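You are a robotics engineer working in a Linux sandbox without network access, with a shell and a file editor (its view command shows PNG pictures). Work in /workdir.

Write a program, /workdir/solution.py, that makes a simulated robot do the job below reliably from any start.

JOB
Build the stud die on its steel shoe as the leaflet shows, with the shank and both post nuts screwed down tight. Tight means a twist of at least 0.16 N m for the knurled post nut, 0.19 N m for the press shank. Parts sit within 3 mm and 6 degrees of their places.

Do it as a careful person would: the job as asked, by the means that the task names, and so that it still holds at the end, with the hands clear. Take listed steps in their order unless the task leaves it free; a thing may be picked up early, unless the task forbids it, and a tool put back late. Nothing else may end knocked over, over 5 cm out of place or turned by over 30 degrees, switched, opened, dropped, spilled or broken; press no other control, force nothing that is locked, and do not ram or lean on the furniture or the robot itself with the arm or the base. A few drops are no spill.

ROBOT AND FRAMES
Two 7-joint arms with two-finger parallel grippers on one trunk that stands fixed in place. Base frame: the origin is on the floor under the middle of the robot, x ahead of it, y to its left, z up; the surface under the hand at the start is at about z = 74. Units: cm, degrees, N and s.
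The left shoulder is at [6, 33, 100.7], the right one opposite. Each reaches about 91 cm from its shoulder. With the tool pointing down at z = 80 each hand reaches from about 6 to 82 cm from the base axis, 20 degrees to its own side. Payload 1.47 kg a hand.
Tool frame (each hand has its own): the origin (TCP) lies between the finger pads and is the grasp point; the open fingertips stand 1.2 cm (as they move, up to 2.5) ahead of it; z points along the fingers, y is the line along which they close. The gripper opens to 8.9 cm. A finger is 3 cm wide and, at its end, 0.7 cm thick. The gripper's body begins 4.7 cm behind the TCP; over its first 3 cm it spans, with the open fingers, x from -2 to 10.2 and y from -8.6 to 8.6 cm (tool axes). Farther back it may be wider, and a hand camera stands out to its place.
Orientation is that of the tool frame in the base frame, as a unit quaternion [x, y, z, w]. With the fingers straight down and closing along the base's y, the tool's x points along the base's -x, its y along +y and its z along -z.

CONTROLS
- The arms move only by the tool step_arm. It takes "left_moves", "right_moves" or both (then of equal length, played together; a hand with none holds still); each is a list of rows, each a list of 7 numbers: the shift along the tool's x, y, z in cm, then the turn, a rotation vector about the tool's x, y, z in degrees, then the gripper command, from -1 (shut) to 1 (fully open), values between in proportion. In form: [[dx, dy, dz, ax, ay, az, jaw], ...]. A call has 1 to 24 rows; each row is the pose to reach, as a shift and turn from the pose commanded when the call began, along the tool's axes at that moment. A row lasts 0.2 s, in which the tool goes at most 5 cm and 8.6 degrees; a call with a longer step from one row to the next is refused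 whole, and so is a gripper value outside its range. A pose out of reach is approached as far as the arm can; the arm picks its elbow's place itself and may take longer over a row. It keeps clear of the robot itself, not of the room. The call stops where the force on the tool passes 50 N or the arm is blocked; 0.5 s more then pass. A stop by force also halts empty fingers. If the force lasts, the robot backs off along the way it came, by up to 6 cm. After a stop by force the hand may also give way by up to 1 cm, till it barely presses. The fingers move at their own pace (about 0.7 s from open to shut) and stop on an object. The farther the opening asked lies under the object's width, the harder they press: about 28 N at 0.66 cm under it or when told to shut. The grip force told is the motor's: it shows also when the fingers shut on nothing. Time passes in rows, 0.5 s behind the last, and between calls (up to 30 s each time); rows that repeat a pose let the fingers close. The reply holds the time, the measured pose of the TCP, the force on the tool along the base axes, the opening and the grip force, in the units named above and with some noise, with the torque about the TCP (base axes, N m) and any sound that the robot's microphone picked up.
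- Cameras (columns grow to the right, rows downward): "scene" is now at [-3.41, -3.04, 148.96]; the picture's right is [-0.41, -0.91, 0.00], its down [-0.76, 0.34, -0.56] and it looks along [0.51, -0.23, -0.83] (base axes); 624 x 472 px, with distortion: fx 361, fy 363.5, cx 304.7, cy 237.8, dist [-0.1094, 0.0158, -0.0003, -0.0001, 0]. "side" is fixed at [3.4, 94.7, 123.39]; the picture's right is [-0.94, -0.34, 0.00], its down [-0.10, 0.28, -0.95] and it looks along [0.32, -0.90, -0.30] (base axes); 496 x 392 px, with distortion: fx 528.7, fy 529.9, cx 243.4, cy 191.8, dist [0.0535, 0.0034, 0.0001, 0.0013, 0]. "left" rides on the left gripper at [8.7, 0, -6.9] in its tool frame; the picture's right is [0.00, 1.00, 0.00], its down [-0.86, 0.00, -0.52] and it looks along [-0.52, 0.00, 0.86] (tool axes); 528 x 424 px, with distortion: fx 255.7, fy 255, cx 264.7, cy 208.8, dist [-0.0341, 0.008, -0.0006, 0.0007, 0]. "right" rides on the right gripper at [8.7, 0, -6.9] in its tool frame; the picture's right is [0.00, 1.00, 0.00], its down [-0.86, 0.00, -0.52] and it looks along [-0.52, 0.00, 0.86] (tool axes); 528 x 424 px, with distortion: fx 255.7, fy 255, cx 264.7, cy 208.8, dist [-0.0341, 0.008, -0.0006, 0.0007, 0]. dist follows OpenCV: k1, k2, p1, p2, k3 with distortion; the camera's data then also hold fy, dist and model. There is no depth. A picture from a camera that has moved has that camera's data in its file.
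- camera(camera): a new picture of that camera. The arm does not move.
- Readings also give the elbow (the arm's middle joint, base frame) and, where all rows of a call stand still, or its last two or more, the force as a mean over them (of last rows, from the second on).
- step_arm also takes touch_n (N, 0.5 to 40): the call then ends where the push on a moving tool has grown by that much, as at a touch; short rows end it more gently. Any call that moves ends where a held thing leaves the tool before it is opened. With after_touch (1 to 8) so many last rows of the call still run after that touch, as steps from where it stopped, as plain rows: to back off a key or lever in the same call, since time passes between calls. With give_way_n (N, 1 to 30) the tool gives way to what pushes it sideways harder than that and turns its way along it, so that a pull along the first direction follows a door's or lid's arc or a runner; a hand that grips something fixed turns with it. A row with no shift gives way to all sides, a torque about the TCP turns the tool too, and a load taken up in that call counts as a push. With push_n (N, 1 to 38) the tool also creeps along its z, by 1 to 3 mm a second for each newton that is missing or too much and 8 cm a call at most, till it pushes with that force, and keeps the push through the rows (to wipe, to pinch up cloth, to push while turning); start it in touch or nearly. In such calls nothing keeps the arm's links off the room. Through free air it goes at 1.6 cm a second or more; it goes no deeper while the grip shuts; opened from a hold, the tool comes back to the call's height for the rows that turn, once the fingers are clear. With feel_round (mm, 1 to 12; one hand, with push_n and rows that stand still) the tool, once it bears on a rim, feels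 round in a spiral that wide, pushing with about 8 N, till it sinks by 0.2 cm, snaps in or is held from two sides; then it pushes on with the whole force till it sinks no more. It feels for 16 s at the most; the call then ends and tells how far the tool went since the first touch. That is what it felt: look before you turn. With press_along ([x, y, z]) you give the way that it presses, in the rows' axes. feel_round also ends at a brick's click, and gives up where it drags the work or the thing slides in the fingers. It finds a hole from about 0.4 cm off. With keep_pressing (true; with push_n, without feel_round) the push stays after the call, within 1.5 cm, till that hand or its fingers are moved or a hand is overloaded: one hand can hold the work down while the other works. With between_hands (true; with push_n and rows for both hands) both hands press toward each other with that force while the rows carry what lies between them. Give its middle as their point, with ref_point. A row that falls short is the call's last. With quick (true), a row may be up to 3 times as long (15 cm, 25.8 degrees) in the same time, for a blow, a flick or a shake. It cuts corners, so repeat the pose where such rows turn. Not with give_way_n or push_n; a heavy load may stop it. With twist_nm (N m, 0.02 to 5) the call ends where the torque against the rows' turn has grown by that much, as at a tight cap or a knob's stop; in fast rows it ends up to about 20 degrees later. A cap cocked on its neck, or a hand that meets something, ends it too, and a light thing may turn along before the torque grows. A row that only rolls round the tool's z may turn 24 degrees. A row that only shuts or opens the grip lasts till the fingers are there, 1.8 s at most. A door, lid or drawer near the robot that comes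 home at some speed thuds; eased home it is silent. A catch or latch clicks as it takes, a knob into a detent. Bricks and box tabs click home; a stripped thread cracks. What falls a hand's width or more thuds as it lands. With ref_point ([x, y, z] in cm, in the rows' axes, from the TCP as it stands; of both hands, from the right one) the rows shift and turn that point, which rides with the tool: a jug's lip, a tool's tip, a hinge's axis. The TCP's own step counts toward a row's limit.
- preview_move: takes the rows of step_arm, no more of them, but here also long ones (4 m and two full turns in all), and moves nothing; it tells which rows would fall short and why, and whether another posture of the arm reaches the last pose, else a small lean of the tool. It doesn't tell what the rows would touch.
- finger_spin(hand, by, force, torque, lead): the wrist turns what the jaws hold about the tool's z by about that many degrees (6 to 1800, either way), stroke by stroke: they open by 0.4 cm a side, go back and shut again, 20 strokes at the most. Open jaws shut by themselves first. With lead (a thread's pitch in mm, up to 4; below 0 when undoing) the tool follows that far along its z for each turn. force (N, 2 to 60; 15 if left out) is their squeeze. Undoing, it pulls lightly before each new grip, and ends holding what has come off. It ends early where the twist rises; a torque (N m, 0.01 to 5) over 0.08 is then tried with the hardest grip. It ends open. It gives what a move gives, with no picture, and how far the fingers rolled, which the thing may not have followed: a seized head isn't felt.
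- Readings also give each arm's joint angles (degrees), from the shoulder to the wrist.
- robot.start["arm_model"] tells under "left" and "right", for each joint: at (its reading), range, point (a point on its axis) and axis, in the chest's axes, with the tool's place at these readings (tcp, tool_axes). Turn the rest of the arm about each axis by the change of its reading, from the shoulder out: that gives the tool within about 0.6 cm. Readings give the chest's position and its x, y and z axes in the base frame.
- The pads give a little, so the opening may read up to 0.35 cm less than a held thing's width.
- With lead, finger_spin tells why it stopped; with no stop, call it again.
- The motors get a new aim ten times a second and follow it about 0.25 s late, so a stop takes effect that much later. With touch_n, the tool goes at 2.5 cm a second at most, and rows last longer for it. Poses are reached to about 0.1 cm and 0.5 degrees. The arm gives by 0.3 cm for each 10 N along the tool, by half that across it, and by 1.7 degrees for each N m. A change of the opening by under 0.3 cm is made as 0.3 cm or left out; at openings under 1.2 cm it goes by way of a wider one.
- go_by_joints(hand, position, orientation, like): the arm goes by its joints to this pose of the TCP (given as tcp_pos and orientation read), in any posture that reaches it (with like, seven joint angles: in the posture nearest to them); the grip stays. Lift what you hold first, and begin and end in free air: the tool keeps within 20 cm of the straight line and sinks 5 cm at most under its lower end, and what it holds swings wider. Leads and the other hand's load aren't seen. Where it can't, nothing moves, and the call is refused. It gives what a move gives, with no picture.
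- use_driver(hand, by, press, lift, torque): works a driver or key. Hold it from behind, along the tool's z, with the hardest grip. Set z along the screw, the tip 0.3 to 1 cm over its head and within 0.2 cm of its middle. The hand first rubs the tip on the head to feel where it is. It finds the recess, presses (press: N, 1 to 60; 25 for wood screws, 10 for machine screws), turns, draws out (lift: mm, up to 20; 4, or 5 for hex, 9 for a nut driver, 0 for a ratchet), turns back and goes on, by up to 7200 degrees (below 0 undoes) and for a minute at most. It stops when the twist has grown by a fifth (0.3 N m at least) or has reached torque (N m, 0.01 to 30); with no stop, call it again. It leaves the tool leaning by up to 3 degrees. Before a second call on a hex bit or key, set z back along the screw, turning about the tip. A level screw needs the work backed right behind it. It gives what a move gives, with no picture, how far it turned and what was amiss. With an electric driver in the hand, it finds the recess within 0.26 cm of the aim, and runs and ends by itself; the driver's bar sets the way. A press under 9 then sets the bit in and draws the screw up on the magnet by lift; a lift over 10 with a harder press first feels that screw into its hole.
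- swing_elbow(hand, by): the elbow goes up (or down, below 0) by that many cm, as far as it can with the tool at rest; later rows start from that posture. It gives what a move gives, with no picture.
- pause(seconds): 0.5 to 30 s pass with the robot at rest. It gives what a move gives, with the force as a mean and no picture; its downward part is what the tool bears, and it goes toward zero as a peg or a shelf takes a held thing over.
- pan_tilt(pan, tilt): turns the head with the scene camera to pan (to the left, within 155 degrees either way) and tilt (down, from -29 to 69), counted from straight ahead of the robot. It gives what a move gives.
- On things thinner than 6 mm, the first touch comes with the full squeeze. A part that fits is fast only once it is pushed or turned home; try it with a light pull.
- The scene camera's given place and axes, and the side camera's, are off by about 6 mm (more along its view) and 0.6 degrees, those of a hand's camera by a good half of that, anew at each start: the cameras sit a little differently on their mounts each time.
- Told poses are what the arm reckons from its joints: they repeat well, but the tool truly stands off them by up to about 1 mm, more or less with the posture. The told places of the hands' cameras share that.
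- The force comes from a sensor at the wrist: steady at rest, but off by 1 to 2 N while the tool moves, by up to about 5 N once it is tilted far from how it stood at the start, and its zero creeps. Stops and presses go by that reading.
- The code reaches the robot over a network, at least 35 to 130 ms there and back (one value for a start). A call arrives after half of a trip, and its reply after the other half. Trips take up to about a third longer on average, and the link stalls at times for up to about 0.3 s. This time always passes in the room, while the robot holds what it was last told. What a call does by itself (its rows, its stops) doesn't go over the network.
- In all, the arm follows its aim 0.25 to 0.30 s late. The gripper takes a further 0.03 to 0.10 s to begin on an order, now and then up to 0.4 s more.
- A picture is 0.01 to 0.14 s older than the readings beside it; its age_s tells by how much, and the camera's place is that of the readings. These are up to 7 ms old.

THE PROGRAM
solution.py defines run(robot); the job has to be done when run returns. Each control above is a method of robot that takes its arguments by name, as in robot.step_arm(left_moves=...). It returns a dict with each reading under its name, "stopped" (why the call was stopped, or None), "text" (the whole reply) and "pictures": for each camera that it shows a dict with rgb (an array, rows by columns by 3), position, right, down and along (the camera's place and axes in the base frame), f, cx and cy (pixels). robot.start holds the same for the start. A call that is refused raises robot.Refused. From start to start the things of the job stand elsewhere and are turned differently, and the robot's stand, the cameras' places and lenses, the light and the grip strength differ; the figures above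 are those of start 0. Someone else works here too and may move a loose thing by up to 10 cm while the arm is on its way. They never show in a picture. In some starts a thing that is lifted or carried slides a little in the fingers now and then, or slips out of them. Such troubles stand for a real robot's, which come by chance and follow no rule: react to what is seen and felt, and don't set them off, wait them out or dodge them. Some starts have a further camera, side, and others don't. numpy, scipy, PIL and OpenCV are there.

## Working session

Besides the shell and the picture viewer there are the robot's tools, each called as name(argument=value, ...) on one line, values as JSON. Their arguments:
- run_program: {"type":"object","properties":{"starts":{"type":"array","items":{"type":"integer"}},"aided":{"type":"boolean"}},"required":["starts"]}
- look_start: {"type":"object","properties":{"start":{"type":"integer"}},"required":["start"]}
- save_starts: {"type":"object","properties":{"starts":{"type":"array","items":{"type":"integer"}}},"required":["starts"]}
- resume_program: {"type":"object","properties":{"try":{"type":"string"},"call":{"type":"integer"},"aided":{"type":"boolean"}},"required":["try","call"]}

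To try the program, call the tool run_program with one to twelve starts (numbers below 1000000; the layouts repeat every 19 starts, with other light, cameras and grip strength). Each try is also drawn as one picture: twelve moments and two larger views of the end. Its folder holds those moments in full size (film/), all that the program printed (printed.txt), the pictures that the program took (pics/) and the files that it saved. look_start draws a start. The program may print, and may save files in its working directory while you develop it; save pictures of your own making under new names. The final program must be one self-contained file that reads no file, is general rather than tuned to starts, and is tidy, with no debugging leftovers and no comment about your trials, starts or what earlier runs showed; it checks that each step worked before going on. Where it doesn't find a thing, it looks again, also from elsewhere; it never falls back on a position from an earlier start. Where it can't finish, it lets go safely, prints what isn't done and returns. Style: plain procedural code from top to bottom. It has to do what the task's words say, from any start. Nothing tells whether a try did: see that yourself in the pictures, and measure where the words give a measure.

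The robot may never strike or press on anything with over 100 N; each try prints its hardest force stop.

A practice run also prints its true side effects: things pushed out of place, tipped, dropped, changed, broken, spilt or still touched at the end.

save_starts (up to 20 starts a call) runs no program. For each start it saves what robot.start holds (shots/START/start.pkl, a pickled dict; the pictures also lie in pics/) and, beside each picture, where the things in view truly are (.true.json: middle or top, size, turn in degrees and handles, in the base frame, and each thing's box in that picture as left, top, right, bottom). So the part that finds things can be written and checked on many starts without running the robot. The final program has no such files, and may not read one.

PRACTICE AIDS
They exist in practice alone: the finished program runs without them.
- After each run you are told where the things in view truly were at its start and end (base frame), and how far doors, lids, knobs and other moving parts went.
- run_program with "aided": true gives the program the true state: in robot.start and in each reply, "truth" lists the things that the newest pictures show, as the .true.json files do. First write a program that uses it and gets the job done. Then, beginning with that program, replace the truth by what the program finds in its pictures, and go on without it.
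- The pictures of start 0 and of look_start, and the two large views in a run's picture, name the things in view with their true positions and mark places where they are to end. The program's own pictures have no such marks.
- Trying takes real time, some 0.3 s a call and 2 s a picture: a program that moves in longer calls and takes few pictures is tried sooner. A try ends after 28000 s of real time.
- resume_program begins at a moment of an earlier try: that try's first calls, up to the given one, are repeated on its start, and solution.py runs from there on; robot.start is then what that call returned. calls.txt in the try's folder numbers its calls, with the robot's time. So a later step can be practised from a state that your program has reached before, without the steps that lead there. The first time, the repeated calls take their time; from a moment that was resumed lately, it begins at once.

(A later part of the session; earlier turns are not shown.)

```bash
cd /workdir; cat src/e_handle.py | head -380
```

```text
# ---------------------------------------------------------------- planning

HOVER = 7.0
TILTS = (0, 10, 20, 30)
ODD_TILTS = (-30, -15, 45)
STANDING_UP_TILT = 50
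LAYING_DOWN_TILT = -40
GRABBING_TURNS = ((0, 90), (20, 160, 65, 115), (35, 145, 10, 170))
NUDGING_TIPS = ((0, 0.0), (0, 1.3), (0, -1.3), (20, -1.5), (40, -1.5), (-15, 1.5))
THREAD_PITCH = 0.15
THREAD_LENGTH = 0.92
TIGHT = {"shank": 0.19, "post nut": 0.16}
TIGHTENING = 0.3
MOVES_PER_SEAT = 40


def toppled(part):
    """How far a part's axis is from upright."""
    return 90.0 - LYING[part.kind].slope if part.lying else 0.0


def foot_of(part):
    """The middle of the face that a part stands on, or would stand on."""
    if not part.lying:
        return part.position
    shape = SHAPES[part.kind]
    raised = shape.width / 2 - 0.77 * shape.height * np.cos(np.radians(toppled(part)))
    return part.position + raised * UP - shape.height / 2 * heading(part.yaw)


def grip_on(part, tilt, shift=0.0, sense=1):
    """How a tool with this tilt takes a part, with the pads' middle shifted along the tool's yaw.

    A lying part has its top toward the yaw (sense 1) or away from it (-1). In the result, offset is
    the part's foot in the tool frame, and lean is the tool's tilt at which the part is upright.
    """
    shape, axes = part.shape, tool_axes(0, tilt)
    corner = 1.6 * abs(np.sin(np.radians(tilt)))
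    if part.lying:
        below = min(foot_of(part)[2] - part.position[2] - 0.2, 1.0)
        from_foot = np.clip(0.55 * shape.height, shape.height - 1.9, shape.height - 0.9)
        tips = np.array([sense * from_foot + shift, 0, corner - below])
    elif tilt == LAYING_DOWN_TILT:
        tips = np.array([min(shape.width / 2 - 1.45, 0.0) + max(1.9 - shape.height, 0.0), 0, 0.2 + corner])
    else:
        tips = np.array([shift, 0, max(shape.height - shape.depth, 0.2 + corner)])
    return Record(part=part, tilt=tilt, shift=shift, sense=sense, lean=tilt - sense * toppled(part), twist=0.0,
                  offset=np.array([0, 0, fingertip(shape.width)]) - axes.T @ tips)


def best_yaw(job, maps, hand, foot, offset, tilt, yaws, points, headroom):
    """The cheapest (cost, yaw) at which the hand can have a part's foot here and headroom above.

    It costs to turn the wrist far, to bend it backward or to have it before the trunk, and to try the same again.
    """
    best = np.inf, 0.0
    for yaw in yaws:
        axes = tool_axes(yaw, tilt)
        position = foot - axes @ offset
        turn = abs(wrist_turn(hand, position, yaw))
        if turn < 150 and all(reaches(hand, position + lift * UP, yaw, tilt) for lift in (0, headroom)):
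            backward, inward = tilt * np.cos(np.radians(turn)), MIRROR[hand] * bearing(hand, position - 26.9 * axes[:, 2])
            strain = 0.6 * (turn / 150) ** 2 + 0.1 * max(backward - 15, 0) + 0.2 * max(inward - 55, 0)
            tries = sum(np.linalg.norm(place - position) < 0.7 and abs(wrap(angle - yaw)) < 25 for place, angle in job.tried)
            best = min(best, (crowding(job, maps, points, position, axes) + strain + 1.5 * tries, float(yaw)))
    return best


def yaws_for(shape, yaw):
    return np.arange(0, 360, 10.0) if shape.round else (yaw, yaw + 180.0)


def ways_with(job, grips):
    """The ways of picking a part up with any of these grips, by either hand, cheapest first."""
    maps, ways = obstacles(job, grips[0].part), []
    for grip in grips:
        part, shape = grip.part, grip.part.shape
        yaws = (part.yaw + 90 * (1 - grip.sense),) if part.lying else yaws_for(shape, part.yaw)
        awkward = 0.08 * abs(grip.tilt) + abs(grip.shift) + part.askew * 1.5 * (shape.height - shape.depth)
        for tightness, gap in enumerate((2.4, 1.3, 0.7) if part.askew else (1.3, 0.7)):
            points = gripper_points(shape.width + gap, not part.perched)
            for hand in HANDS:
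                cost, yaw = best_yaw(job, maps, hand, foot_of(part), grip.offset, grip.tilt, yaws, points, HOVER)
                if cost < np.inf:
                    cost += awkward + tightness + 0.6 * (hand == "left")
                    ways.append(Record(cost=cost, hand=hand, yaw=yaw, gap=gap, grip=grip))
    return sorted(ways, key=lambda way: way.cost)


def ways_to_take(job, part):
    """The ways of picking a part up as it stands or lies; awkward grips are tried where it is hemmed in.

    A tilted tool is not shifted so that the lower corner of its pads would miss a small part.
    """
    senses = (1, -1) if part.lying else (1,)
    ways = ways_with(job, [grip_on(part, tilt, 0.0, sense) for tilt, sense in product(TILTS, senses)])
    if not ways or ways[0].cost > 3.0:
        shifts = (0.0, 0.9, -0.9) if part.shape.round else (0.0, 1.5, -1.5, 3.0, -3.0)
        ways = ways_with(job, [grip_on(part, tilt, shift, sense)
                               for tilt, shift, sense in product(TILTS + ODD_TILTS, shifts, senses)
                               if tilt * shift <= 0 or not part.shape.round])
    return ways


def ways_to_grab(job, part, turns):
    """The ways of getting hold of a part just to shift it: as a plain block, low down, with the tool at these turns to it."""
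    looks, grips = part.looks, []
    floor = max(part.position[2] - 0.8, TABLE)
    height = part.position[2] + looks.height - floor
    for turn in turns:
        cos, sin = (1, 0) if looks.round else np.abs(heading(turn)[:2])
        length, width = looks.length * cos + looks.width * sin, looks.length * sin + looks.width * cos
        across = cos > sin and not looks.round
        play = min(0.7 + length / 2, 3.0) if across else 1.35
        least = 0.5 * looks.height if part.lying and across else 0.5
        for depth in np.arange(height - 0.2, least, -0.35) if width < 6.0 else ():
            block = variant(part, shape=Record(length=length, width=width, height=height, depth=depth, round=False),
                            position=at_height(part.position, floor), yaw=part.yaw + turn, turn=turn, lying=False, askew=True)
            grips += [grip_on(block, tilt, shift) for tilt, shift in product((0, 15, 30, -15), np.linspace(-play, play, 9))
                      if tilt * shift <= 0]
    return ways_with(job, grips) if grips else []


def room_above(heights, z):
    """For each cell of a height map, how far it is to anything higher than z."""
    return cv2.distanceTransform((heights < z).astype(np.uint8), cv2.DIST_L2, 5) * MAP_CELL


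def ways_to_nudge(job, part):
    """The ways of pushing a hemmed-in part toward more room with the shut fingertips, or of drawing it there by its top."""
    maps, points, ways, floor = obstacles(job, part), gripper_points(0.0), [], part.position[2]
    room = np.minimum(room_above(maps[-1], floor + 0.6), 3.0)
    for angle, by_top in product(np.arange(0, 360, 20.0), (False, True)):
        ahead = part.position + np.outer((1, 2, 3, 4), heading(angle))
        gain = read_map(job, room, ahead)
        if gain.min() == 0 or ahead[-1, 0] < job.front + 6.0:
            continue
        line = at_height(part.position, floor + (part.looks.height if by_top else 0.3)) + np.outer(
            np.linspace(0 if by_top else -2.0 - part.looks.length / 2, 3.0, 6), heading(angle))
        rolling = part.lying * abs(heading(angle - part.yaw)[1])
        for hand, (tilt, x), yaw in product(HANDS, NUDGING_TIPS, np.arange(0, 360, 20.0)):
            tip, cost = np.array([x, 0, fingertip(0.0)]), 0.0
            for spot in line:
                cost = max(cost, best_yaw(job, maps, hand, spot, tip, tilt, [yaw], points, HOVER)[0])
                if cost == np.inf:
                    break
            else:
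                ways.append(Record(cost=cost + rolling + 1.5 * by_top + 0.6 * (hand == "left") - 2.0 * gain.mean(),
                                   hand=hand, line=line - tool_axes(yaw, tilt) @ tip, yaw=yaw, tilt=tilt, by_top=by_top))
    return sorted(ways, key=lambda way: way.cost)


def base_of(job, seat, hand):
    """The thing that a seat belongs to, as this hand reckons its place."""
    if seat.base in SHAPES:
        return next(other.part for other in job.seats if other.kind == seat.base)
    return job.shoe_for[hand]


def tips_over_foot(grip, tilt):
    """How far the lowest corner of the fingers is above the held part's foot, with the tool at this tilt."""
    axes = tool_axes(0, tilt)
    return axes[2, 2] * fingertip(grip.part.shape.width) - 1.6 * abs(axes[2, 0]) - (axes @ grip.offset)[2]


def lowest_foot(seat, grip):
    """How low the part's foot can be taken before the fingers, or the palm on a post, would touch."""
    floor = TABLE + {"punch": 10.8, "headed dowel": 12.8}.get(seat.kind, 2.5)
    lowest = max(seat.foot, floor + 0.12 - tips_over_foot(grip, grip.lean))
    tcp_over_foot = -(tool_axes(0, grip.lean) @ grip.offset)[2]
    return max(lowest, TABLE + POST_TOP - 4.15 - tcp_over_foot) if seat.base == "posts" else lowest


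def way_to_seat(job, seat, hand, grip):
    """The cheapest (cost, yaw) for putting a part that is held like this on its seat."""
    shape, base = SHAPES[seat.kind], base_of(job, seat, hand)
    steepest = 0 if seat.kind in SCREWED else 20 if shape.round else 30
    if not 0 <= grip.lean <= steepest or shape.round and grip.shift:
        return np.inf, 0.0
    foot = own_point(base, seat.along, seat.across, lowest_foot(seat, grip))
    return best_yaw(job, obstacles(job, grip.part), hand, foot, grip.offset, grip.lean, yaws_for(shape, base.yaw),
                    gripper_points(shape.width + 0.7), seat.mouth + 2.0 - foot[2])


def free_spots(job, part, near):
    """Places on the table with room round them and well away from its edge, the best first."""
    room = (room_above(obstacles(job, part)[-1], TABLE + 0.1) - part.looks.length / 2)[::10, ::10]
    x, y = (coordinate[::10, ::10] for coordinate in map_places(job))
    good = (room > 2.5) & (x > job.front + 5.0) & (y > job.wall + 12.0)
    spots = np.column_stack([x[good], y[good], np.full(good.sum(), TABLE)])
    costs = np.hypot(x - near[0], y - near[1]) - 5.0 * np.minimum(room, 6.0) - 2.0 * np.minimum(x - job.front, 12.0)
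    return [spot for spot in spots[np.argsort(costs[good])] if 30 < distance(spot, SHOULDER["right"]) < 63]


def once_released(put):
    """What is known of a part that is let go where it has been put."""
    origin = put.origin
    lying = origin.lying if put.askew else put.lying
    posture = "lying" if lying else "inverted" if origin.inverted else "standing"
    return loose(put.kind, Record(position=put.position, yaw=put.yaw - put.turn, score=0.5), posture,
                 stray=True, read=origin.read, unsettled=put.askew or not (lying or origin.read))


def way_to_table(job, hand, grip, lying):
    """Where a part that is held like this can be stood, or laid, and best so that the right hand can go on with it.

    Gives the part as it would be there and the tool's position, yaw and tilt, or None.
    """
    part, best = grip.part, (np.inf, None)
    maps, points = obstacles(job, part), gripper_points(part.shape.width + 2.4)
    for spot, turn in product(free_spots(job, part, (part.position + job.shoe.position) / 2)[:200],
                              (0, 30, -30, 60, -60, 90, -90, 120, -120)):
        yaw = bearing(hand, spot) - 180.0 - turn
        put = variant(part, position=spot, yaw=yaw + 90 * (1 - grip.sense), lying=lying)
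        tilt, after, foot = grip.lean + grip.sense * toppled(put), once_released(put), foot_of(put)
        foot = at_height(foot, max(foot[2], TABLE + 0.15 - tips_over_foot(grip, tilt)))
        cost = best_yaw(job, maps, hand, foot, grip.offset, tilt, [yaw], points, HOVER)[0]
        if cost < best[0]:
            later = grip_on(after, STANDING_UP_TILT if after.lying else LAYING_DOWN_TILT * after.inverted)
            later_yaws = [after.yaw] if after.lying else yaws_for(after.shape, after.yaw)
            later_cost = best_yaw(job, maps, "right", foot_of(after), later.offset, later.tilt, later_yaws, points, HOVER)[0]
            cost = max(cost, min(later_cost, 2.0))
            if cost < best[0]:
                best = cost, (after, foot - tool_axes(yaw, tilt) @ grip.offset, yaw, tilt)
        if best[0] < 0.5:
            break
    return best[1]


# ---------------------------------------------------------------- handling

def feel_toward(job, hand, position, yaw, tilt, force, stride=0.2):
    """Moves the tool slowly to a position, or until something pushes against it; tells whether it did."""
    poses = straight_path(job, hand, position, yaw, tilt, stride)
    return follow(job, hand, poses + poses[-1:], touch_n=force)


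def set_jaws(job, hand, opening):
    job.opening[hand] = opening
    follow(job, hand, [job.aim[hand]] * 3)


def lift(job, hand, by):
    position, axes = job.aim[hand]
    glide(job, hand, position + by * UP, *attitude(axes), 2.0)


def check_held(job, hand):
    grip, opening = job.held, opening_of(job, hand)
    if opening < 0.6 or abs(opening - grip.width) > 0.35 and not grip.part.askew:
        raise Trouble("the %s is not in the fingers as it was taken" % grip.part.kind)


def measure(views, thing, edges, spread, reaches=(3, 2, 1.5)):
    """Refines a standing thing's place and yaw by its edges; gives the share of them that is seen."""
    def model(numbers, _):
        return placed(edges, at_height(numbers, thing.position[2]), turned([0, 0, numbers[2]])), None

    numbers, support = fit_edges(views, model, [*thing.position[:2], thing.yaw], [spread, spread, 6 * spread], reaches)
    if support > 0.35:
        thing.position, thing.yaw = at_height(numbers, thing.position[2]), numbers[2]
    return support


def sight(view, part, span):
    """Looks for a part within span of where it should be; gives the find with its score."""
    shape = part.looks
    yaws = (0.0,) if shape.round else part.yaw + np.arange(-12, 12.1, 1.5)
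    found = search([view], shape, part.position, span, part.position[2], yaws, 0.06)[0]
    found.support = 1.0 if part.lying else measure([view], found, shape.edges, 0.1)
    return found


def face_shade(view, centre, first, second):
    """How much darker than its rim the middle of a round end face is; first and second lie in the face."""
    shades = []
    for radii in ((0.1, 0.2, 0.3), (0.75, 0.85, 0.95)):
        circle = np.vstack([ring(0, 0, 0, radius, 24) for radius in radii])
        shades.append(np.median(shades_at(view, centre + circle[:, :1] * first + circle[:, 1:2] * second)))
    return shades[1] - shades[0]


def read_ends(job, part, ways):
    """Looks at one end of the lying shank and turns its yaw so that it points from the bored foot to the top."""
    way = min(ways, key=lambda way: way.cost + 0.1 * way.grip.tilt)
    approach(job, way, 3.5)
    view = confirm_place(job, way)
    part.yaw += 90 * (1 - way.grip.sense)
    shade = face_shade(view, foot_of(part), heading(part.yaw + 90), UP)
    view.tag = "end", Record(**vars(part))  # DEV
    print("  end shade", round(shade, 2))  # DEV
    part.yaw, part.read = part.yaw + 180.0 * (shade < 0.3), True


def let_down(job, part, message):
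    """Strikes off a part that could not be had where it was taken to be, and gives the trouble that this is."""
    strike_off(job, part)
    job.letdowns.append(part.position)
    return Trouble("the %s %s" % (part.kind, message))


def approach(job, way, height):
    """Brings the open fingers to a height over their grip."""
    grip = way.grip
    call_on(job, way.hand)
    job.opening[way.hand] = grip.part.shape.width + way.gap
    travel(job, way.hand, foot_of(grip.part) - tool_axes(way.yaw, grip.tilt) @ grip.offset + height * UP, way.yaw, grip.tilt)


def confirm_place(job, way):
    """Corrects the place of the part below the fingers by a picture, which it gives."""
    part, view = way.grip.part, look(job, way.hand)
    found = sight(view, part, 0.6 if part.lying else 1.6 if part.looks.round else 3.0)
    print("  sight", part.kind, way.hand, way.grip.tilt, way.grip.shift, round(way.yaw), round(way.cost, 1), round(found.score, 2), round(found.support, 2), np.round(found.position - part.position, 2)[:2], round(found.yaw - part.yaw, 1))  # DEV
    view.tag = "sight", Record(**vars(part)), found  # DEV
    if found.score < min(0.45, (0.5 if part.lying else 0.6) * part.score) or distance(found.position, part.position) > 0.9:
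        raise let_down(job, part, "is not where it was")
    if not part.looks.round:
        way.yaw += found.yaw - part.yaw
    part.position, part.yaw = found.position, found.yaw
    return view


def close_on(job, way):
    """Looks at a part from close by and grips it."""
    hand, grip, part = way.hand, way.grip, way.grip.part
    job.tried.append((foot_of(part) - tool_axes(way.yaw, grip.tilt) @ grip.offset, way.yaw))
    approach(job, way, HOVER)
    if not part.askew and grip.tilt > -20:
        confirm_place(job, way)
    else: print("  grab", part.kind, hand, grip.tilt, round(grip.shift, 2), "turn", part.turn, "gap", way.gap, "tips", round(part.shape.height - part.shape.depth, 1), np.round(part.position, 1), round(way.yaw), round(way.cost, 1))  # DEV
    axes, opening = tool_axes(way.yaw, grip.tilt), job.opening[hand]
    position = foot_of(part) - axes @ grip.offset
    glide(job, hand, position + 4.5 * UP, way.yaw, grip.tilt, 2.5)
    touched = feel_toward(job, hand, position, way.yaw, grip.tilt, 4.0, 0.45)
    print("  down", np.round(axes.T @ (tcp(job, hand) - position), 2), job.reading["stopped"])  # DEV
    if touched and tcp(job, hand)[2] > position[2] + 0.25:
        raise let_down(job, part, "is in the way of the fingers")
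    grip.offset, grip.pose = axes.T @ (foot_of(part) - tcp(job, hand)) * [1, 0, 1], (position, way.yaw, grip.tilt)
    set_jaws(job, hand, 0.0)
    grip.width = opening_of(job, hand)
    print("  grip", grip.width, np.round(grip.offset, 2), job.reading[hand + "_ft_force"], job.reading[hand + "_joint angles"])  # DEV
    if not (grip.width > 0.6 if part.askew else -0.45 < grip.width - part.shape.width < 0.25):
        set_jaws(job, hand, max(opening, grip.width + 0.5))
        raise let_down(job, part, "was not gripped")
    job.held = grip
    strike_off(job, part)


def take(job, way):
    """Grips a part and lifts it, unless it is stuck."""
    close_on(job, way)
    if feel_toward(job, way.hand, job.aim[way.hand][0] + 3.0 * UP, way.yaw, way.grip.tilt, 20.0, 0.5):
        let_go(job, way.hand)
        raise let_down(job, way.grip.part, "does not come up")
    check_held(job, way.hand)


def measure_held(job, view):
    """Corrects the grip by how the held part is seen to sit in the fingers; it may have slid down or swung in them."""
    grip = job.held
    shape, level = SHAPES[grip.part.kind], tool_axes(0, grip.lean).T

    def model(numbers, _):
        foot = view.position + view.axes @ (grip.offset + level @ numbers[:3])
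        return placed(np.vstack([shape.edges, shape.foot]), foot, view.axes @ level @ turned([0, *numbers[3:]])), None

    fits = []
    for slide in (0.0, 0.3, 0.55, 0.8):
        spread = ([0.05, 0.03, 0.15] if slide else [0.12, 0.03, 0.03]) + ([1.5, 1e-3] if shape.round else [0.3, 0.3])
        numbers, support = fit_edges([view], model, [0, 0, -slide, 0, 0], spread, (4, 3, 2, 1.5))
        fits.append((support - 0.17 * bool(slide), numbers))
    support, numbers = max(fits, key=lambda fit: fit[0])
    print("  held", np.round(numbers[:3], 2), np.round(numbers[3:], 2), [round(f[0], 2) for f in fits])  # DEV
    view.tag = "held", grip.part.kind, model(numbers, 0)[0], model(np.zeros(5), 0)[0]  # DEV
    if support > (0.3 if numbers[2] < -0.2 else 0.4):
        grip.offset, grip.twist = grip.offset + level @ numbers[:3], numbers[4]
        if abs(numbers[3]) > 2.5:
            grip.lean -= numbers[3]
            if grip.part.kind in SCREWED:
```

```bash
cd /workdir; sed -n 380,715p src/e_handle.py
```

```text
            if grip.part.kind in SCREWED:
                raise Trouble("the %s sits askew in the fingers" % grip.part.kind)


def let_go(job, hand, gap=0.7):
    set_jaws(job, hand, opening_of(job, hand) + gap)
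    job.held = None


def put_on_table(job, hand, after, position, yaw, tilt):
    """Stands or lays the held part on a free spot, where it will be listed as after."""
    askew = job.held.part.askew
    travel(job, hand, position + (3.5 if askew else 2.5) * UP, yaw, tilt)
    feel_toward(job, hand, position - (1.4 if askew else 0.6) * UP, yaw, tilt, 2.5)
    print("  put", after.kind, "lying" * after.lying, bool(job.reading["stopped"]), np.round(position), round(yaw), tilt, np.round(tcp(job, hand) - position, 2))  # DEV
    let_go(job, hand, 2.4 if askew else 1.3)
    job.parts.append(after)
    lift(job, hand, HOVER)


def nudge(job, way):
    """Lowers the shut fingertips behind a part, or lightly onto its top, and moves them along a line."""
    hand, start, end = way.hand, way.line[0], way.line[-1]
    call_on(job, hand)
    job.opening[hand] = 0.0
    job.tried.append((start, way.yaw))
    travel(job, hand, start + 5.0 * UP, way.yaw, way.tilt)
    touched = feel_toward(job, hand, start - 0.7 * way.by_top * UP, way.yaw, way.tilt, 3.0, 0.3)
    z = tcp(job, hand)[2] - 0.12 * touched
    print("  nudge", hand, way.by_top, np.round(start, 1), np.round(end, 1), way.yaw, way.tilt, touched, round(z - start[2], 2))  # DEV
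    for spot in (start, end):
        feel_toward(job, hand, at_height(spot, z), way.yaw, way.tilt, 12.0, 0.4)
        print("  nudged", tcp(job, hand), job.reading[hand + "_ft_force"], job.reading["stopped"])  # DEV


def force_on(job, hand):
    """The force on the tool at rest."""
    follow(job, hand, [job.aim[hand]] * 3, touch_n=40)
    return np.array(job.reading[hand + "_mean force"])


def ease_in(job, hand, home, lowest, yaw):
    """Lowers the held part, yielding to the chamfers that it meets; gives how far over home it got.

    home is the tool's position with the part at home, and lowest how far over that the tool has to stay.
    """
    lean, unloaded, height = job.held.lean, force_on(job, hand), np.inf
    for force in (3.0, 5.0, 6.0, 7.0, 8.0, 8.0, 8.0):
        feel_toward(job, hand, home + (lowest if lowest > 0 else -0.3) * UP, yaw, lean, force, 0.12 if height > 2.0 else 0.25)
        before, height = height, tcp(job, hand)[2] - home[2]
        if height < lowest + 0.15 or job.held.part.kind in SCREWED:
            print("  in", round(height, 2), np.round(tcp(job, hand) - home, 2)[:2])  # DEV
            break
        push = force_on(job, hand) - unloaded
        sideways = np.linalg.norm(push[:2])
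        print("  lower", round(height, 2), np.round(tcp(job, hand) - home, 2)[:2], np.round(push, 1))  # DEV
        if before - height < 0.04 and sideways < 0.8:
            break
        if sideways > 0.4:
            home = home + at_height(0.07 * push / sideways, 0)
            follow(job, hand, [(at_height(home, job.aim[hand][0][2]), job.aim[hand][1])] * 2, touch_n=10)
    return height


def feel_home(job, hand, seat, base, yaw):
    """Puts the held part into or onto its seat; where it stops short, it is measured anew and tried again nearby."""
    grip, foot, mouth = job.held, own_point(base, seat.along, seat.across, seat.foot), seat.mouth - seat.foot
    for attempt, (ahead, aside) in enumerate(((0, 0), (0, 0), (0.2, 0), (-0.2, 0), (0, 0.2), (0, -0.2), (0.4, 0), (-0.4, 0))):
        home = foot + ahead * heading(yaw) + aside * heading(yaw + 90) - tool_axes(yaw, grip.lean) @ grip.offset
        lowest = lowest_foot(seat, grip) - seat.foot
        glide(job, hand, home + (mouth + 0.9) * UP, yaw, grip.lean, 1.5)
        check_held(job, hand)
        height = ease_in(job, hand, home, lowest, yaw)
        if seat.kind in SCREWED or height < max(lowest + 0.3, 0.75 * bool(attempt)):
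            return
        lift(job, hand, mouth + 2.0 - height)
        measure_held(job, look(job, hand))
    raise Trouble("the %s does not go home" % seat.kind)


def screw_down(job, hand, seat):
    """Turns the part that stands on its thread till it is tight, and keeps the fingers at their full depth on it.

    More than the needed twist is asked for; where the fingers slip short of that, the twist they reached counts.
    """
    shape, to_go, twist = SHAPES[seat.kind], THREAD_LENGTH, 0.0
    for angle in (360, 720, 720, 720, 720, 720):
        command(job, "finger_spin", hand=hand, by=angle, force=15, torque=TIGHTENING, lead=10 * THREAD_PITCH)
        print("  spin", job.reading["stopped"], job.reading["fingers rolled"], tcp(job, hand), job.reading[hand + "_ft_force"])  # DEV
        job.held, job.opening[hand], job.aim[hand] = None, opening_of(job, hand), read_pose(job, hand)
        stop = str(job.reading["stopped"])
        if "rose to the torque" in stop:
            twist = TIGHTENING
            break
        twist = max([twist] + [float(number) for number in re.findall(r"(\d+\.\d+) N m", stop)])
        to_go = max(to_go - THREAD_PITCH * job.reading["fingers rolled"] / 360, 0.0)
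        position, axes = job.aim[hand]
        z = seat.foot + to_go + shape.height - shape.depth + fingertip(shape.width)
        if position[2] > z + 0.3:
            feel_toward(job, hand, at_height(position, z), attitude(axes)[0], 0, 4.0)
    seat.fast, seat.spun_idle = twist > TIGHT[seat.kind], twist == 0
    if not seat.fast:
        raise Trouble("the %s did not get tight" % seat.kind)


def at_home(job, seat, hand):
    """A seat's part as this hand should see it once it is home."""
    base = base_of(job, seat, hand)
    return loose(seat.kind, Record(position=own_point(base, seat.along, seat.across, seat.foot), yaw=base.yaw, score=1.0))


def check_seat(job, hand, seat):
    """Takes the open fingers up and off a part, and looks whether it is at its seat."""
    lift(job, hand, max(6.0, TABLE + POST_TOP + 3.0 - tcp(job, hand)[2] if seat.base == "posts" else 0))
    part, view = at_home(job, seat, hand), look(job, hand)
    found = sight(view, part, 0.8)
    view.tag = "check", Record(**vars(part)), found  # DEV
    print("  check", round(found.score, 2), round(found.support, 2), np.round((found.position - part.position) @ view.axes, 2)[:2], round(found.yaw - part.yaw, 1))  # DEV
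    if found.score < 0.42 or not fill_seat(seat, part, found):
        raise Trouble("the %s is not seen at its seat" % seat.kind)


def fill_seat(seat, part, found):
    """Counts a seat as filled if what was found there is where its part belongs; tells whether it is."""
    is_round, proud = part.shape.round, found.position[2] - seat.foot
    if (seat.fast and distance(found.position, part.position) < 0.3 and proud < (0.5 if seat.kind in SCREWED else 0.3)
            and (is_round or abs(found.yaw - part.yaw) < 2.0)):
        if not is_round:
            part.position, part.yaw = at_height(found.position, seat.foot), found.yaw
        seat.part = part
    return seat.part is not None


def inspect_seat(job, seat):
    """Looks at a seat from all round and tells whether a part stands there; if it is not home, it is listed as perched.

    A nut that has just been spun without getting tight is taken to be upside down.
    """
    part = at_home(job, seat, job.working)
    above = max(TABLE + 19.0, seat.mouth + max(part.shape.height, 2.0) + 6.0)
    views = look_round(job, job.working, at_height(part.position, above))
    yaws = (0.0,) if part.shape.round else part.yaw + np.arange(-20, 21, 2.0)
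    found = max((search(views, part.shape, part.position, 0.6, z, yaws)[0]
                 for z in np.arange(seat.foot, seat.mouth + 0.3, 0.25)), key=lambda found: found.score)
    found = loose(seat.kind, found, "inverted" if seat.spun_idle and seat.kind == "post nut" else "standing", perched=True)
    seat.spun_idle = False
    support = fit_standing(views, found)
    print("  inspect", seat.kind, round(found.score, 2), round(support, 2), np.round(found.position - part.position, 2), round(found.yaw - part.yaw, 1))  # DEV
    upright_there = found.score > 0.45 and support > 0.41 and distance(found.position, part.position) < 0.35
    if not (upright_there or seat.base == "posts" and found.score > 0.5):
        return False
    if not fill_seat(seat, part, found):
        job.parts.append(found)
    return True


def fit_part(job, hand, seat, yaw):
    """Carries the held part to its seat, puts it home and looks whether it is there."""
    grip, base, shape = job.held, base_of(job, seat, hand), SHAPES[seat.kind]
    seat.visited, hover = True, own_point(base, seat.along, seat.across, seat.mouth + 2.0)
    travel(job, hand, hover - tool_axes(yaw, grip.lean) @ grip.offset, yaw, grip.lean)
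    check_held(job, hand)
    view = look(job, hand)
    measure_held(job, view)
    if seat.base != "posts":
        blank_out([view], (box_round(shape) @ tool_axes(0, grip.lean) + grip.offset) @ view.axes.T + view.position)
        base = Record(position=base.position, yaw=base.yaw)
        measure([view], base, SHAPES[seat.base].edges if seat.base in SHAPES else POCKETS, 0.04)
        print("  base", np.round((base.position - base_of(job, seat, hand).position) @ view.axes, 2)[:2], round(base.yaw - base_of(job, seat, hand).yaw, 2))  # DEV
    if not shape.round:
        yaw += wrap(2 * (base.yaw - yaw - grip.twist)) / 2
    feel_home(job, hand, seat, base, yaw)
    if seat.kind in SCREWED:
        screw_down(job, hand, seat)
    else:
        let_go(job, hand)
    check_seat(job, hand, seat)


def best_direct_way(job, seat, ways):
    """Of the ways to take a part, the cheapest that also gets it to its seat: (cost, way, yaw at the seat)."""
    options, endings = [(np.inf, None, 0.0)], {}
    for way in ways:
        key = way.hand, way.grip.tilt, way.grip.shift
        if key not in endings and way.cost < min(option[0] for option in options):
            endings[key] = way_to_seat(job, seat, way.hand, way.grip)
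            options.append((way.cost + endings[key][0], way, endings[key][1]))
    return min(options, key=lambda option: option[0])


def move_on_table(job, ways, lying):
    """Moves a part to a free spot by the first of these ways that allows it; tells whether one did."""
    for way in ways[:6]:
        place = way_to_table(job, way.hand, way.grip, lying)
        if place:
            take(job, way)
            put_on_table(job, way.hand, *place)
            return True
    return False


def go_on_with(job, seat, part):
    """Takes a part of known posture home, or turns or moves it so that it can go there; tells whether there was a way."""
    if part.perched and seat.kind in SCREWED and not part.inverted:
        for way in ways_with(job, [grip_on(part, 0)])[:1]:
            close_on(job, way)
            screw_down(job, way.hand, seat)
            check_seat(job, way.hand, seat)
            return True
    choice = [part] if part.perched or part.stray else [other for other in job.parts if other.kind == part.kind]
    ways = sorted((way for each in choice for way in ways_to_take(job, each)), key=lambda way: way.cost)
    if part.lying:
        if ways and part.kind == "shank" and not part.read:
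            read_ends(job, part, ways)
            return True
        ends = [part] if part.read else [part, variant(part, yaw=part.yaw + 180.0)]
        turning = ways_with(job, [grip_on(end, STANDING_UP_TILT) for end in ends])
    elif part.inverted:
        turning = ways_with(job, [grip_on(part, LAYING_DOWN_TILT)])
    else:
        turning, (cost, way, yaw) = [], best_direct_way(job, seat, ways)
        if cost < np.inf:
            take(job, way)
            fit_part(job, way.hand, seat, yaw)
            return True
    roomy = [way for way in turning if way.cost < 5.0]
    return move_on_table(job, roomy, part.inverted) or move_on_table(job, ways, part.lying)


def work_free(job, part):
    """Gets a part out of an awkward place: by a plain grab, by moving what stands beside it, or with a nudge."""
    if any(move_on_table(job, ways_to_grab(job, part, turns), False) for turns in GRABBING_TURNS):
        return
    beside = [other for other in job.parts if other is not part and distance(other.position, part.position) < 8.5
              and other.position[2] == TABLE and not (other.stray or part.askew)]
    for other in sorted(beside, key=lambda other: distance(other.position, part.position)):
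        if move_on_table(job, ways_to_take(job, other), other.lying):
            return
    for way in ways_to_nudge(job, part)[:1]:
        nudge(job, way)
    raise let_down(job, part, "could not be gripped where it was")


def search_further(job, kind):
    """Searches the table anew, also from other places, till a part of a kind is found."""
    for shift in ((0, 0, 0), (4, -8, 0), (-4, 8, 0)):
        survey_again(job, shift)
        if any(part.kind == kind for part in job.parts):
            return
    raise Hopeless("no %s was found" % kind)


def advance(job, seat):
    """Makes one move toward filling a seat. The first is to picture the die, so that what falls on it can be told later."""
    parts = [part for part in job.parts if part.kind == seat.kind]
    part = max(parts, key=lambda part: (part.perched, part.stray), default=None)
    if not job.die_views:
        job.die_views = look_round(job, job.working, at_height(job.shoe.position, TABLE + 24.0))
    elif not part:
        search_further(job, seat.kind)
    elif part.unsettled:
        strike_off(job, part)
        part = identify(job, [part.kind], part.position, np.ones(job.ground.shape))
        if not part.sure:
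            raise Trouble("the %s has not stayed as it was put" % part.kind)
        job.parts.append(part)
    elif part.askew or not go_on_with(job, seat, part):
        work_free(job, part)


def free_hand(job):
    """Puts what the working hand still holds on the table, and takes the hand up; tells whether it held something."""
    hand, grip = job.working, job.held
    laden = grip is not None and opening_of(job, hand) > 0.6
    if laden:
        place = way_to_table(job, hand, grip, grip.part.lying) or (grip.part.origin, *grip.pose)
        put_on_table(job, hand, *place)
    job.held = None
    rise(job, hand, tcp(job, hand)[2] + 4.0)
    rise(job, hand, HIGH)
    return laden


def recover(job, seat):
    """Frees the hand after a trouble and finds out where the parts are now."""
    if not free_hand(job):
        job.parts = [part for part in job.parts if not part.perched]
        if not (seat.visited and inspect_seat(job, seat)):
            survey_again(job)


def fill(job, seat):
    """Fills a seat move by move; each trouble is followed by a recovery."""
    job.die_views, job.struck_off, job.tried, job.letdowns, step = [], [], [], [], advance
    for _ in range(MOVES_PER_SEAT):
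        try:
            step(job, seat)
            step = advance
        except Trouble as trouble:
            print("%s; looking again" % trouble)
            print("TROUBLE at call", len(job.robot.log) - 1, job.reading["time"], tcp(job, job.working), opening_of(job, job.working))  # DEV
            step = recover
        if seat.part:
            return
    raise Hopeless("the %s could not be fitted" % seat.kind)


def build(job):
    job.shoe, views = find_shoe(job), []
    for hand in HANDS:
        calibrate(job, hand)
        views += sweep(job, hand)
    job.shoe = job.shoe_for["right"]
    survey(job, views)
    if "HOOK" in globals(): return HOOK(job)  # DEV
    for seat in job.seats:
        print(seat.kind, job.reading["time"], "call", len(job.robot.log) - 1)  # DEV
        fill(job, seat)
    park(job, job.working)


def run(robot):
    job = Record(robot=robot, reading=robot.start, working="right", held=None, seats=leaflet_steps(), parts=[], wall=-np.inf,
                 shoe_for={}, opening={hand: OPEN for hand in HANDS}, mount={hand: np.zeros(6) for hand in HANDS},
                 wood={hand: np.log([0.7, 0.5, 0.3]) for hand in HANDS})
    job.aim = {hand: read_pose(job, hand) for hand in HANDS}
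    globals()["JOB"] = job  # DEV
    np.set_printoptions(suppress=True, linewidth=200)  # DEV
    try:
        build(job)
    except (Trouble, Hopeless) as trouble:
        print("Stopping: %s." % trouble)
        with suppress(Trouble):
            free_hand(job)
    undone = [seat.kind for seat in job.seats if not seat.part]
    print("Not fitted: %s." % ", ".join(undone) if undone else "The die is built, and the shank and both nuts are tight.")
```

```bash
cd /workdir; cat src/c_shapes.py; cat t35.py; cat inject.py; cat rec.py
```

```text
# ---------------------------------------------------------------- the parts

NOTHING = np.zeros((0, 6))


def flat(length, width, height, tint, depth=None, holes=()):
    """A block that is long along x; depth is how far below its top the fingertips go."""
    return Record(edges=np.vstack([outline(length, width, height), *holes]), face=outline(length - 1.0, width - 1.0, height),
                  around=NOTHING, foot=NOTHING, round=False, length=length, width=width, height=height, tint=tint,
                  depth=depth, clear=1.2, cell=0.2, yaws=np.arange(0, 180, 3.0))


def upright(width, height, tint, depth, rims, foot, clear=1.3):
    """A round part that stands on end; rims and foot are the (radius, height) of its top's edges and its lowest edge.

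    It counts as seen where its score and the share of its edges that is seen add up to clear.
    """
    outer, inner = rims[0][0], rims[-1][0]
    face = [(outer + inner) / 2] if len(rims) > 1 else [0.3 * outer, 0.55 * outer, 0.8 * outer]
    return Record(edges=np.vstack([ring(0, 0, z, radius) for radius, z in rims]),
                  face=np.vstack([ring(0, 0, height, radius) for radius in face]),
                  foot=ring(0, 0, foot[1], foot[0], 96)[34:63], around=NOTHING, clear=clear,
                  round=True, length=width, width=width, height=height, tint=tint, depth=depth, cell=0.1, yaws=(0.0,))


def on_its_side(shape, lanes, steps=(), grooves=(), slope=0.0, clear=0.4):
    """A round part that lies with its top toward x and raised by slope.

    lanes tell where its outline, gleams and shades run along it, in radii from its axis; a mirroring
    part shows no outline. steps are the (radius, end) of its narrower lengths from the foot on, and
    grooves the places of lines across it. From a score of clear on, it counts as seen.
    """
    half, (radii, ends) = shape.height / 2, zip(*steps, (shape.width / 2, shape.height))
    height, breadth, margin = (1.0, 0.8, 0.45) if 1 in lanes else (1.8, 0.45, 1.1)
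    z = height * np.mean(radii)

    def along(share, beyond, inset):
        return [segment((start + inset - half, y, z), (end - inset - half, y, z), int(5 * (end - start)))
                for radius, start, end in zip(radii, (0, *ends), ends) for y in (share * radius + beyond) * np.array([1, -1])]

    def across(x, share):
        radius = radii[0 if x < 0 else -1]
        return segment((x, -share * radius, z), (x, share * radius, z), int(10 * radius))

    edges = [line for lane in lanes for line in along(lane, 0, 0.3)] + [across(x, breadth) for x in (-half, half, *grooves)]
    around = along(1, margin, 0.1) + [across(sign * (half + margin + 0.2), 1) for sign in (1, -1)]
    return Record(edges=np.vstack(edges), face=np.vstack(along(0.35, 0, 0.4)), around=np.vstack(around), round=False,
                  length=shape.height, width=shape.width, height=shape.width, tint=shape.tint, slope=slope, clear=clear,
                  cell=0.15, yaws=np.arange(0, 360 if steps else 180, 10.0))


POCKETS = np.vstack([ring(0, 0, 2.39, 2.25)] + [ring(x, 0, 2.39, 1.305) for x in (4.6, -4.6)]
                    + [ring(x, y, 2.39, 0.685) for x in (3.8, -3.8) for y in (3.1, -3.1)])
SHOE = flat(22.6, 10.5, 2.4, "steel", holes=[POCKETS])
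RACK = flat(16.0, 7.0, 1.8, "dark")
LEAFLET = Record(edges=segment((-21, 0, 0), (21, 0, 0), 100), tint="steel", around=NOTHING, cell=0.2,
                 face=np.vstack([segment((-21, y, 0), (21, y, 0), 100) for y in (0.4, 0.8)]), yaws=np.arange(-130, -50, 1.0))
SHAPES = {
    "punch plate": flat(21.6, 5.4, 1.3, "steel", 1.05, [ring(side * x, 0, 1.3, radius) for side in (1, -1)
                                                        for x, radius in ((8.8, 0.88), (4.6, 0.756), (2.5, 0.545))]),
    "keeper plate": flat(12.4, 4.4, 1.0, "red", 0.8, [ring(x, 0, 1.0, 0.54) for x in (-2.5, 0, 2.5)]),
    "die spring": upright(3.15, 4.5, "blue", 1.8, [(1.576, 4.46), (0.864, 4.46)], (1.575, 0.08)),
    "bronze pilot": upright(4.3, 3.2, "gold", 1.6, [(1.85, 3.2)], (2.15, 0.13)),
    "post nut": upright(2.75, 1.2, "steel", 1.0, [(1.35, 1.24), (0.52, 1.19)], (1.375, 0.06)),
    "stop collar": upright(3.0, 2.5, "dark", 1.3, [(1.496, 2.44), (0.943, 2.5)], (1.5, 0.06)),
    "anvil": upright(2.4, 2.6, "steel", 1.0, [(1.1, 2.6), (0.54, 2.42)], (1.2, 0.05)),
    "shank": upright(2.5, 4.15, "steel", 1.6, [(1.1, 4.15)], (1.25, 0.05)),
    "headed dowel": upright(1.6, 4.2, "gold", 1.0, [(0.72, 4.2)], (0.5, 0.25), 1.1),
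    "nest pin": upright(1.2, 3.4, "steel", 1.1, [(0.5, 3.2)], (0.6, 0.1), 0.95),
    "punch": upright(2.16, 4.9, "dark", 0.85, [(1.055, 4.9)], (0.45, 0.1), 1.1),
}
LYING = {
    "die spring": on_its_side(SHAPES["die spring"], (1,)),
    "bronze pilot": on_its_side(SHAPES["bronze pilot"], (0.25,), clear=0.33),
    "post nut": on_its_side(SHAPES["post nut"], (0.3, 0.6), clear=0.5),
    "stop collar": on_its_side(SHAPES["stop collar"], (0.25,)),
    "anvil": on_its_side(SHAPES["anvil"], (0.4, 0.85)),
    "shank": on_its_side(SHAPES["shank"], (0.4, 0.85), grooves=(-0.25, 0.25)),
    "headed dowel": on_its_side(SHAPES["headed dowel"], (1,), steps=[(0.5, 3.0)], slope=6.0),
    "nest pin": on_its_side(SHAPES["nest pin"], (0.5, 0.7)),
    "punch": on_its_side(SHAPES["punch"], (1,), steps=[(0.47, 1.1), (0.7, 3.9)], slope=8.0),
}
INVERTED = {
    "bronze pilot": upright(4.3, 3.2, "gold", 1.6, [(2.04, 3.17)], (1.9, 0.05)),
    "shank": upright(2.5, 4.15, "steel", 1.6, [(1.245, 4.145), (0.548, 4.085)], (1.25, 0.05)),
    "nest pin": upright(1.2, 3.4, "steel", 1.1, [(0.55, 3.4)], (0.6, 0.3), 0.95),
    "headed dowel": upright(1.0, 4.2, "gold", 1.2, [(0.45, 4.2)], (0.8, 0.05), 1.0),
    "punch": upright(1.4, 4.9, "dark", 1.8, [(0.45, 4.9)], (1.08, 0.05), 1.0),
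    "post nut": SHAPES["post nut"],
}
POSTURES = {"standing": SHAPES, "inverted": INVERTED, "lying": LYING}
HEADED = ("headed dowel", "punch")
RACKED = ("headed dowel", "nest pin", "punch")
SCREWED = ("shank", "post nut")
POST_TOP = 14.45
STUD_TOP = 4.3
FINGER_EDGES = np.vstack([samples * [1, side, 1, side, 1, side] for side in (1, -1) for samples in (
    segment((1.593, 4.95, 0.95), (1.593, 4.65, 0.95), 5), segment((0.9, 4.4, 0.99), (-1.2, 4.4, 0.99), 12),
    segment((-1.5, 4.452, 0.55), (-1.5, 4.452, -2.45), 20), segment((1.5, 5.212, -0.1), (1.5, 5.212, 0.75), 8),
    segment((1.5, 5.318, -2.25), (1.5, 5.3, -0.55), 14))])


def seats(kind, places, foot, mouth, base):
    """Where parts go: places along and across the base, the height of the part's foot when it is home,
    and the height at which the foot meets what takes it."""
    return [Record(kind=kind, along=along, across=across, foot=TABLE + foot, mouth=TABLE + mouth, base=base,
                   part=None, visited=False, fast=kind not in SCREWED, spun_idle=False) for along, across in places]


def leaflet_steps():
    posts = [(8.8, 0), (-8.8, 0)]
    return (seats("anvil", [(4.6, 0), (-4.6, 0)], 1.3, 2.5, "pockets") + seats("bronze pilot", [(0, 0)], 1.3, 2.5, "pockets")
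            + seats("nest pin", [(3.8, 3.1), (3.8, -3.1), (-3.8, 3.1), (-3.8, -3.1)], 1.3, 2.5, "pockets")
            + seats("stop collar", posts, 2.5, POST_TOP, "posts") + seats("die spring", posts, 5.0, POST_TOP, "posts")
            + seats("punch plate", [(0, 0)], 9.5, POST_TOP, "posts")
            + seats("punch", [(4.6, 0), (-4.6, 0)], 6.9, 10.8, "punch plate")
            + seats("keeper plate", [(0, 0)], 11.8, 13.8, "punch plate")
            + seats("headed dowel", [(2.5, 0), (-2.5, 0)], 9.8, 12.8, "keeper plate")
            + seats("shank", [(0, 0)], 12.7, 13.7, "keeper plate") + seats("post nut", posts, 13.3, POST_TOP, "posts"))


def own_point(thing, along, across, z):
    """A point given along and across a thing, at height z."""
    return at_height(thing.position + along * heading(thing.yaw) + across * heading(thing.yaw + 90), z)


def covers(thing, length, width, point):
    """Whether a point lies in a rectangle round a thing."""
    offset = point - thing.position
    return abs(offset @ heading(thing.yaw)) < length / 2 and abs(offset @ heading(thing.yaw + 90)) < width / 2


def loose(kind, found, posture="standing", **states):
    """The record of a part that was found, or put, in a posture.

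    looks is its shape as it is seen, and shape as it is gripped. A stray part has been moved, a perched one is stuck
    above its seat, and an askew one is in no sure posture. An unsettled one needs another look, and one that is not
    read may have its top and foot the other way round.
    """
    lying, inverted = posture == "lying", posture == "inverted"
    part = Record(kind=kind, position=found.position, yaw=found.yaw, score=found.score, lying=lying, inverted=inverted,
                  looks=POSTURES[posture][kind], shape=INVERTED[kind] if inverted else SHAPES[kind], turn=180.0 * inverted,
                  stray=False, perched=False, askew=False, unsettled=False, read=not lying or kind in HEADED)
    vars(part).update(states, origin=part)
    return part


def variant(part, **changes):
    """A part's record with some changes, which still has that part as its origin."""
    return Record(**{**vars(part), **changes})


# crops of the last three views of identify calls: list of (run, call, point)
import sys,lv
from dv import *
cases=eval(sys.argv[1]); half=int(sys.argv[2]); ims=[];L=[]; Rs={}
for run,call,p in cases:
    if run not in Rs: Rs.clear(); Rs[run]=lv.Run(run)
    R=Rs[run]
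    for n in [n for n in R.cams if n<=call][-3:]:
        ims.append(show(R.view(n),centre=p,half=half,S=100/half)); L.append(run[-3:]+':'+str(n))
tile(ims,6,labels=L)
"""dev: opens the jaws now and then while a part is held, to exercise the recovery"""
import numpy as np, copy, die
P=0.3; KINDS=None; SEED=1; LAST=99; MOST=2
class Dropper:
    def __init__(s,tape):
        s.t=tape; s.rng=np.random.default_rng(int(abs(tape.start['right_tcp_pos'][0]*1e2+tape.start['left_tcp_pos'][1]*1e4))+SEED); s.grip=None; s.count={}
    def __getattr__(s,n): return getattr(s.t,n)
    def step_arm(s,**kw):
        job=die.JOB; key=[k for k in kw if k.endswith('_moves')][0]; rows=kw[key]
        if job.held is not None and rows[0][6]==-1:
            kind=job.held.part.kind
            if job.held is not s.grip:
                s.grip=job.held; s.rows=None
                if s.rng.random()<P and s.count.get(kind,0)<MOST and (not job.held.part.stray or kind=='shank') and (KINDS is None or kind in KINDS): s.rows=int(s.rng.integers(7,32))
            if s.rows is not None:
                if s.rows<len(rows):
                    jaw=(job.held.width+0.5)/4.44-1; k=s.rows
                    if k>14: s.rows=0; return s.t.step_arm(**kw)
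                    rest=[r[:6]+[jaw] for r in (rows[k:k+4]+rows[-1:]*4)[:4]]
                    r=s.t.step_arm(**{key:rows[:k]+rest+[rest[-1][:6]+[-1]]*4})
                    if r[key[:-6]+'_grip_width']>0.5 or r['stopped']: r=s.t.step_arm(**{key:[[0]*6+[-1]]*4})
                    s.rows=None; s.count[kind]=s.count.get(kind,0)+1
                    print('INJECT',kind,r[key[:-6]+'_tcp_pos'],r[key[:-6]+'_grip_width']); r=dict(r)
                    r['text']+=' left the tool'
                    if r[key[:-6]+'_grip_width']>0.5: s.t.step_arm(**{key:[[0]*6+[jaw]]*4}); job.opening[key[:-6]]=(jaw+1)*4.44
                    return r
                s.rows-=len(rows)
        return s.t.step_arm(**kw)
def truth(job,kind,n=30):
    T={}
    for nm,k,r in job.robot.log[-n:]:
        if nm=='camera':
            t=r.get('truth',[]); t=t.get('things',[]) if isinstance(t,dict) else t
            for x in t:
                if x['name']==kind: T[tuple(x['centre'])]=(x['tilt'],round(x.get('yaw',0)))
    return T
def hook(job):
    ident=die.identify
    def identify(job,kinds,place,news):
        n=len(job.robot.log); p=ident(job,kinds,place,news)
        print('IDENT ? |',','.join(kinds),'|',len(job.robot.log)-1,'|',np.round(place,2).tolist(),'| 0 |',{k:v for kind in kinds for k,v in truth(job,kind,len(job.robot.log)-n).items() if die.distance(k,place)<6}); return p
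    die.identify=identify
    for seat in job.seats[:LAST]:
        print(seat.kind, job.reading["time"], "call", len(job.robot.log) - 1)
        try: die.fill(job,seat)
        except die.Hopeless as e:
            print('GAVE UP',seat.kind,e,'; looking again',truth(job,seat.kind,80))
            if seat.kind in ('stop collar','die spring','punch plate','keeper plate'): raise
            die.free_hand(job); job.parts=[p for p in job.parts if not (p.kind==seat.kind and (p.stray or p.perched))]
            seat.part=die.at_home(job,seat,'right')
            if sum(p.kind==seat.kind for p in die.all_parts(job))>sum(s.kind==seat.kind for s in job.seats): job.parts.pop([p.kind for p in job.parts].index(seat.kind))
    die.park(job,job.working)
def run(tape):
    die.MOVES_PER_SEAT=20; die.HOOK=hook; die.run(Dropper(tape))
import pickle, cv2, numpy as np, traceback
CODE=open('/workdir/die.py').read()
def pack(r):
    r=dict(r); r['pictures']={k:{**p,'rgb':cv2.imencode('.png',p['rgb'])[1]} for k,p in (r.get('pictures') or {}).items()}; return r
def unpack(r):
    r=dict(r); r['pictures']={k:{**p,'rgb':cv2.imdecode(p['rgb'],1)} for k,p in r['pictures'].items()}; return r
class Refused(Exception): pass
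class End(BaseException): pass
class Tape:
    """records calls to a live robot; first replays `old` (a log) for `upto` calls"""
    def __init__(s,robot=None,old=None,upto=None):
        s.robot=robot; s.old=pickle.load(open(old,'rb')) if old else None
        s.upto=0 if not old else (len(s.old)-1 if upto is None else upto)
        s.log=[s.old[0]] if old else [('start',{},pack(robot.start))]
        s.start=unpack(s.log[0][2]); s.Refused=robot.Refused if robot else Refused
    def __getattr__(s,name):
        def call(**kw):
            n=len(s.log)
            if n<=s.upto:
                nm,k,r=s.old[n]
                if nm!=name: raise End(f'replay diverged at call {n}: {nm} vs {name}')
                s.log.append(s.old[n])
                if isinstance(r,str): raise s.Refused(r)
                return unpack(r)
            if s.robot is None: raise End('end of tape')
            try: r=getattr(s.robot,name)(**kw)
            except s.Refused as e: s.log.append((name,kw,str(e))); raise
            s.log.append((name,kw,pack(r))); return r
        return call
def play(robot,fn,old=None,upto=None):
    t=Tape(robot,old,upto)
    import contextlib
    f=open('out.txt','w',buffering=1)
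    try:
        with contextlib.redirect_stdout(f): fn(t)
    except Exception: traceback.print_exc(file=f)
    finally: f.close(); L=open('out.txt').read().split('\n'); print(sum('left the tool' in str(c[2]['text']) for c in t.log[1:] if isinstance(c[2],dict)),'slips',sum(l.startswith('INJECT') for l in L),'injected',sum('looking again' in l for l in L),'troubles',' / '.join(l.strip()[:70] for l in L if l.startswith(('GAVE','die.','Not fitted','The die','Stopping')) or 'Error' in l or 'Refused' in l)[:300]); pickle.dump(t.log,open('log.pkl','wb')); open('code.txt','w').write(CODE); pass
```

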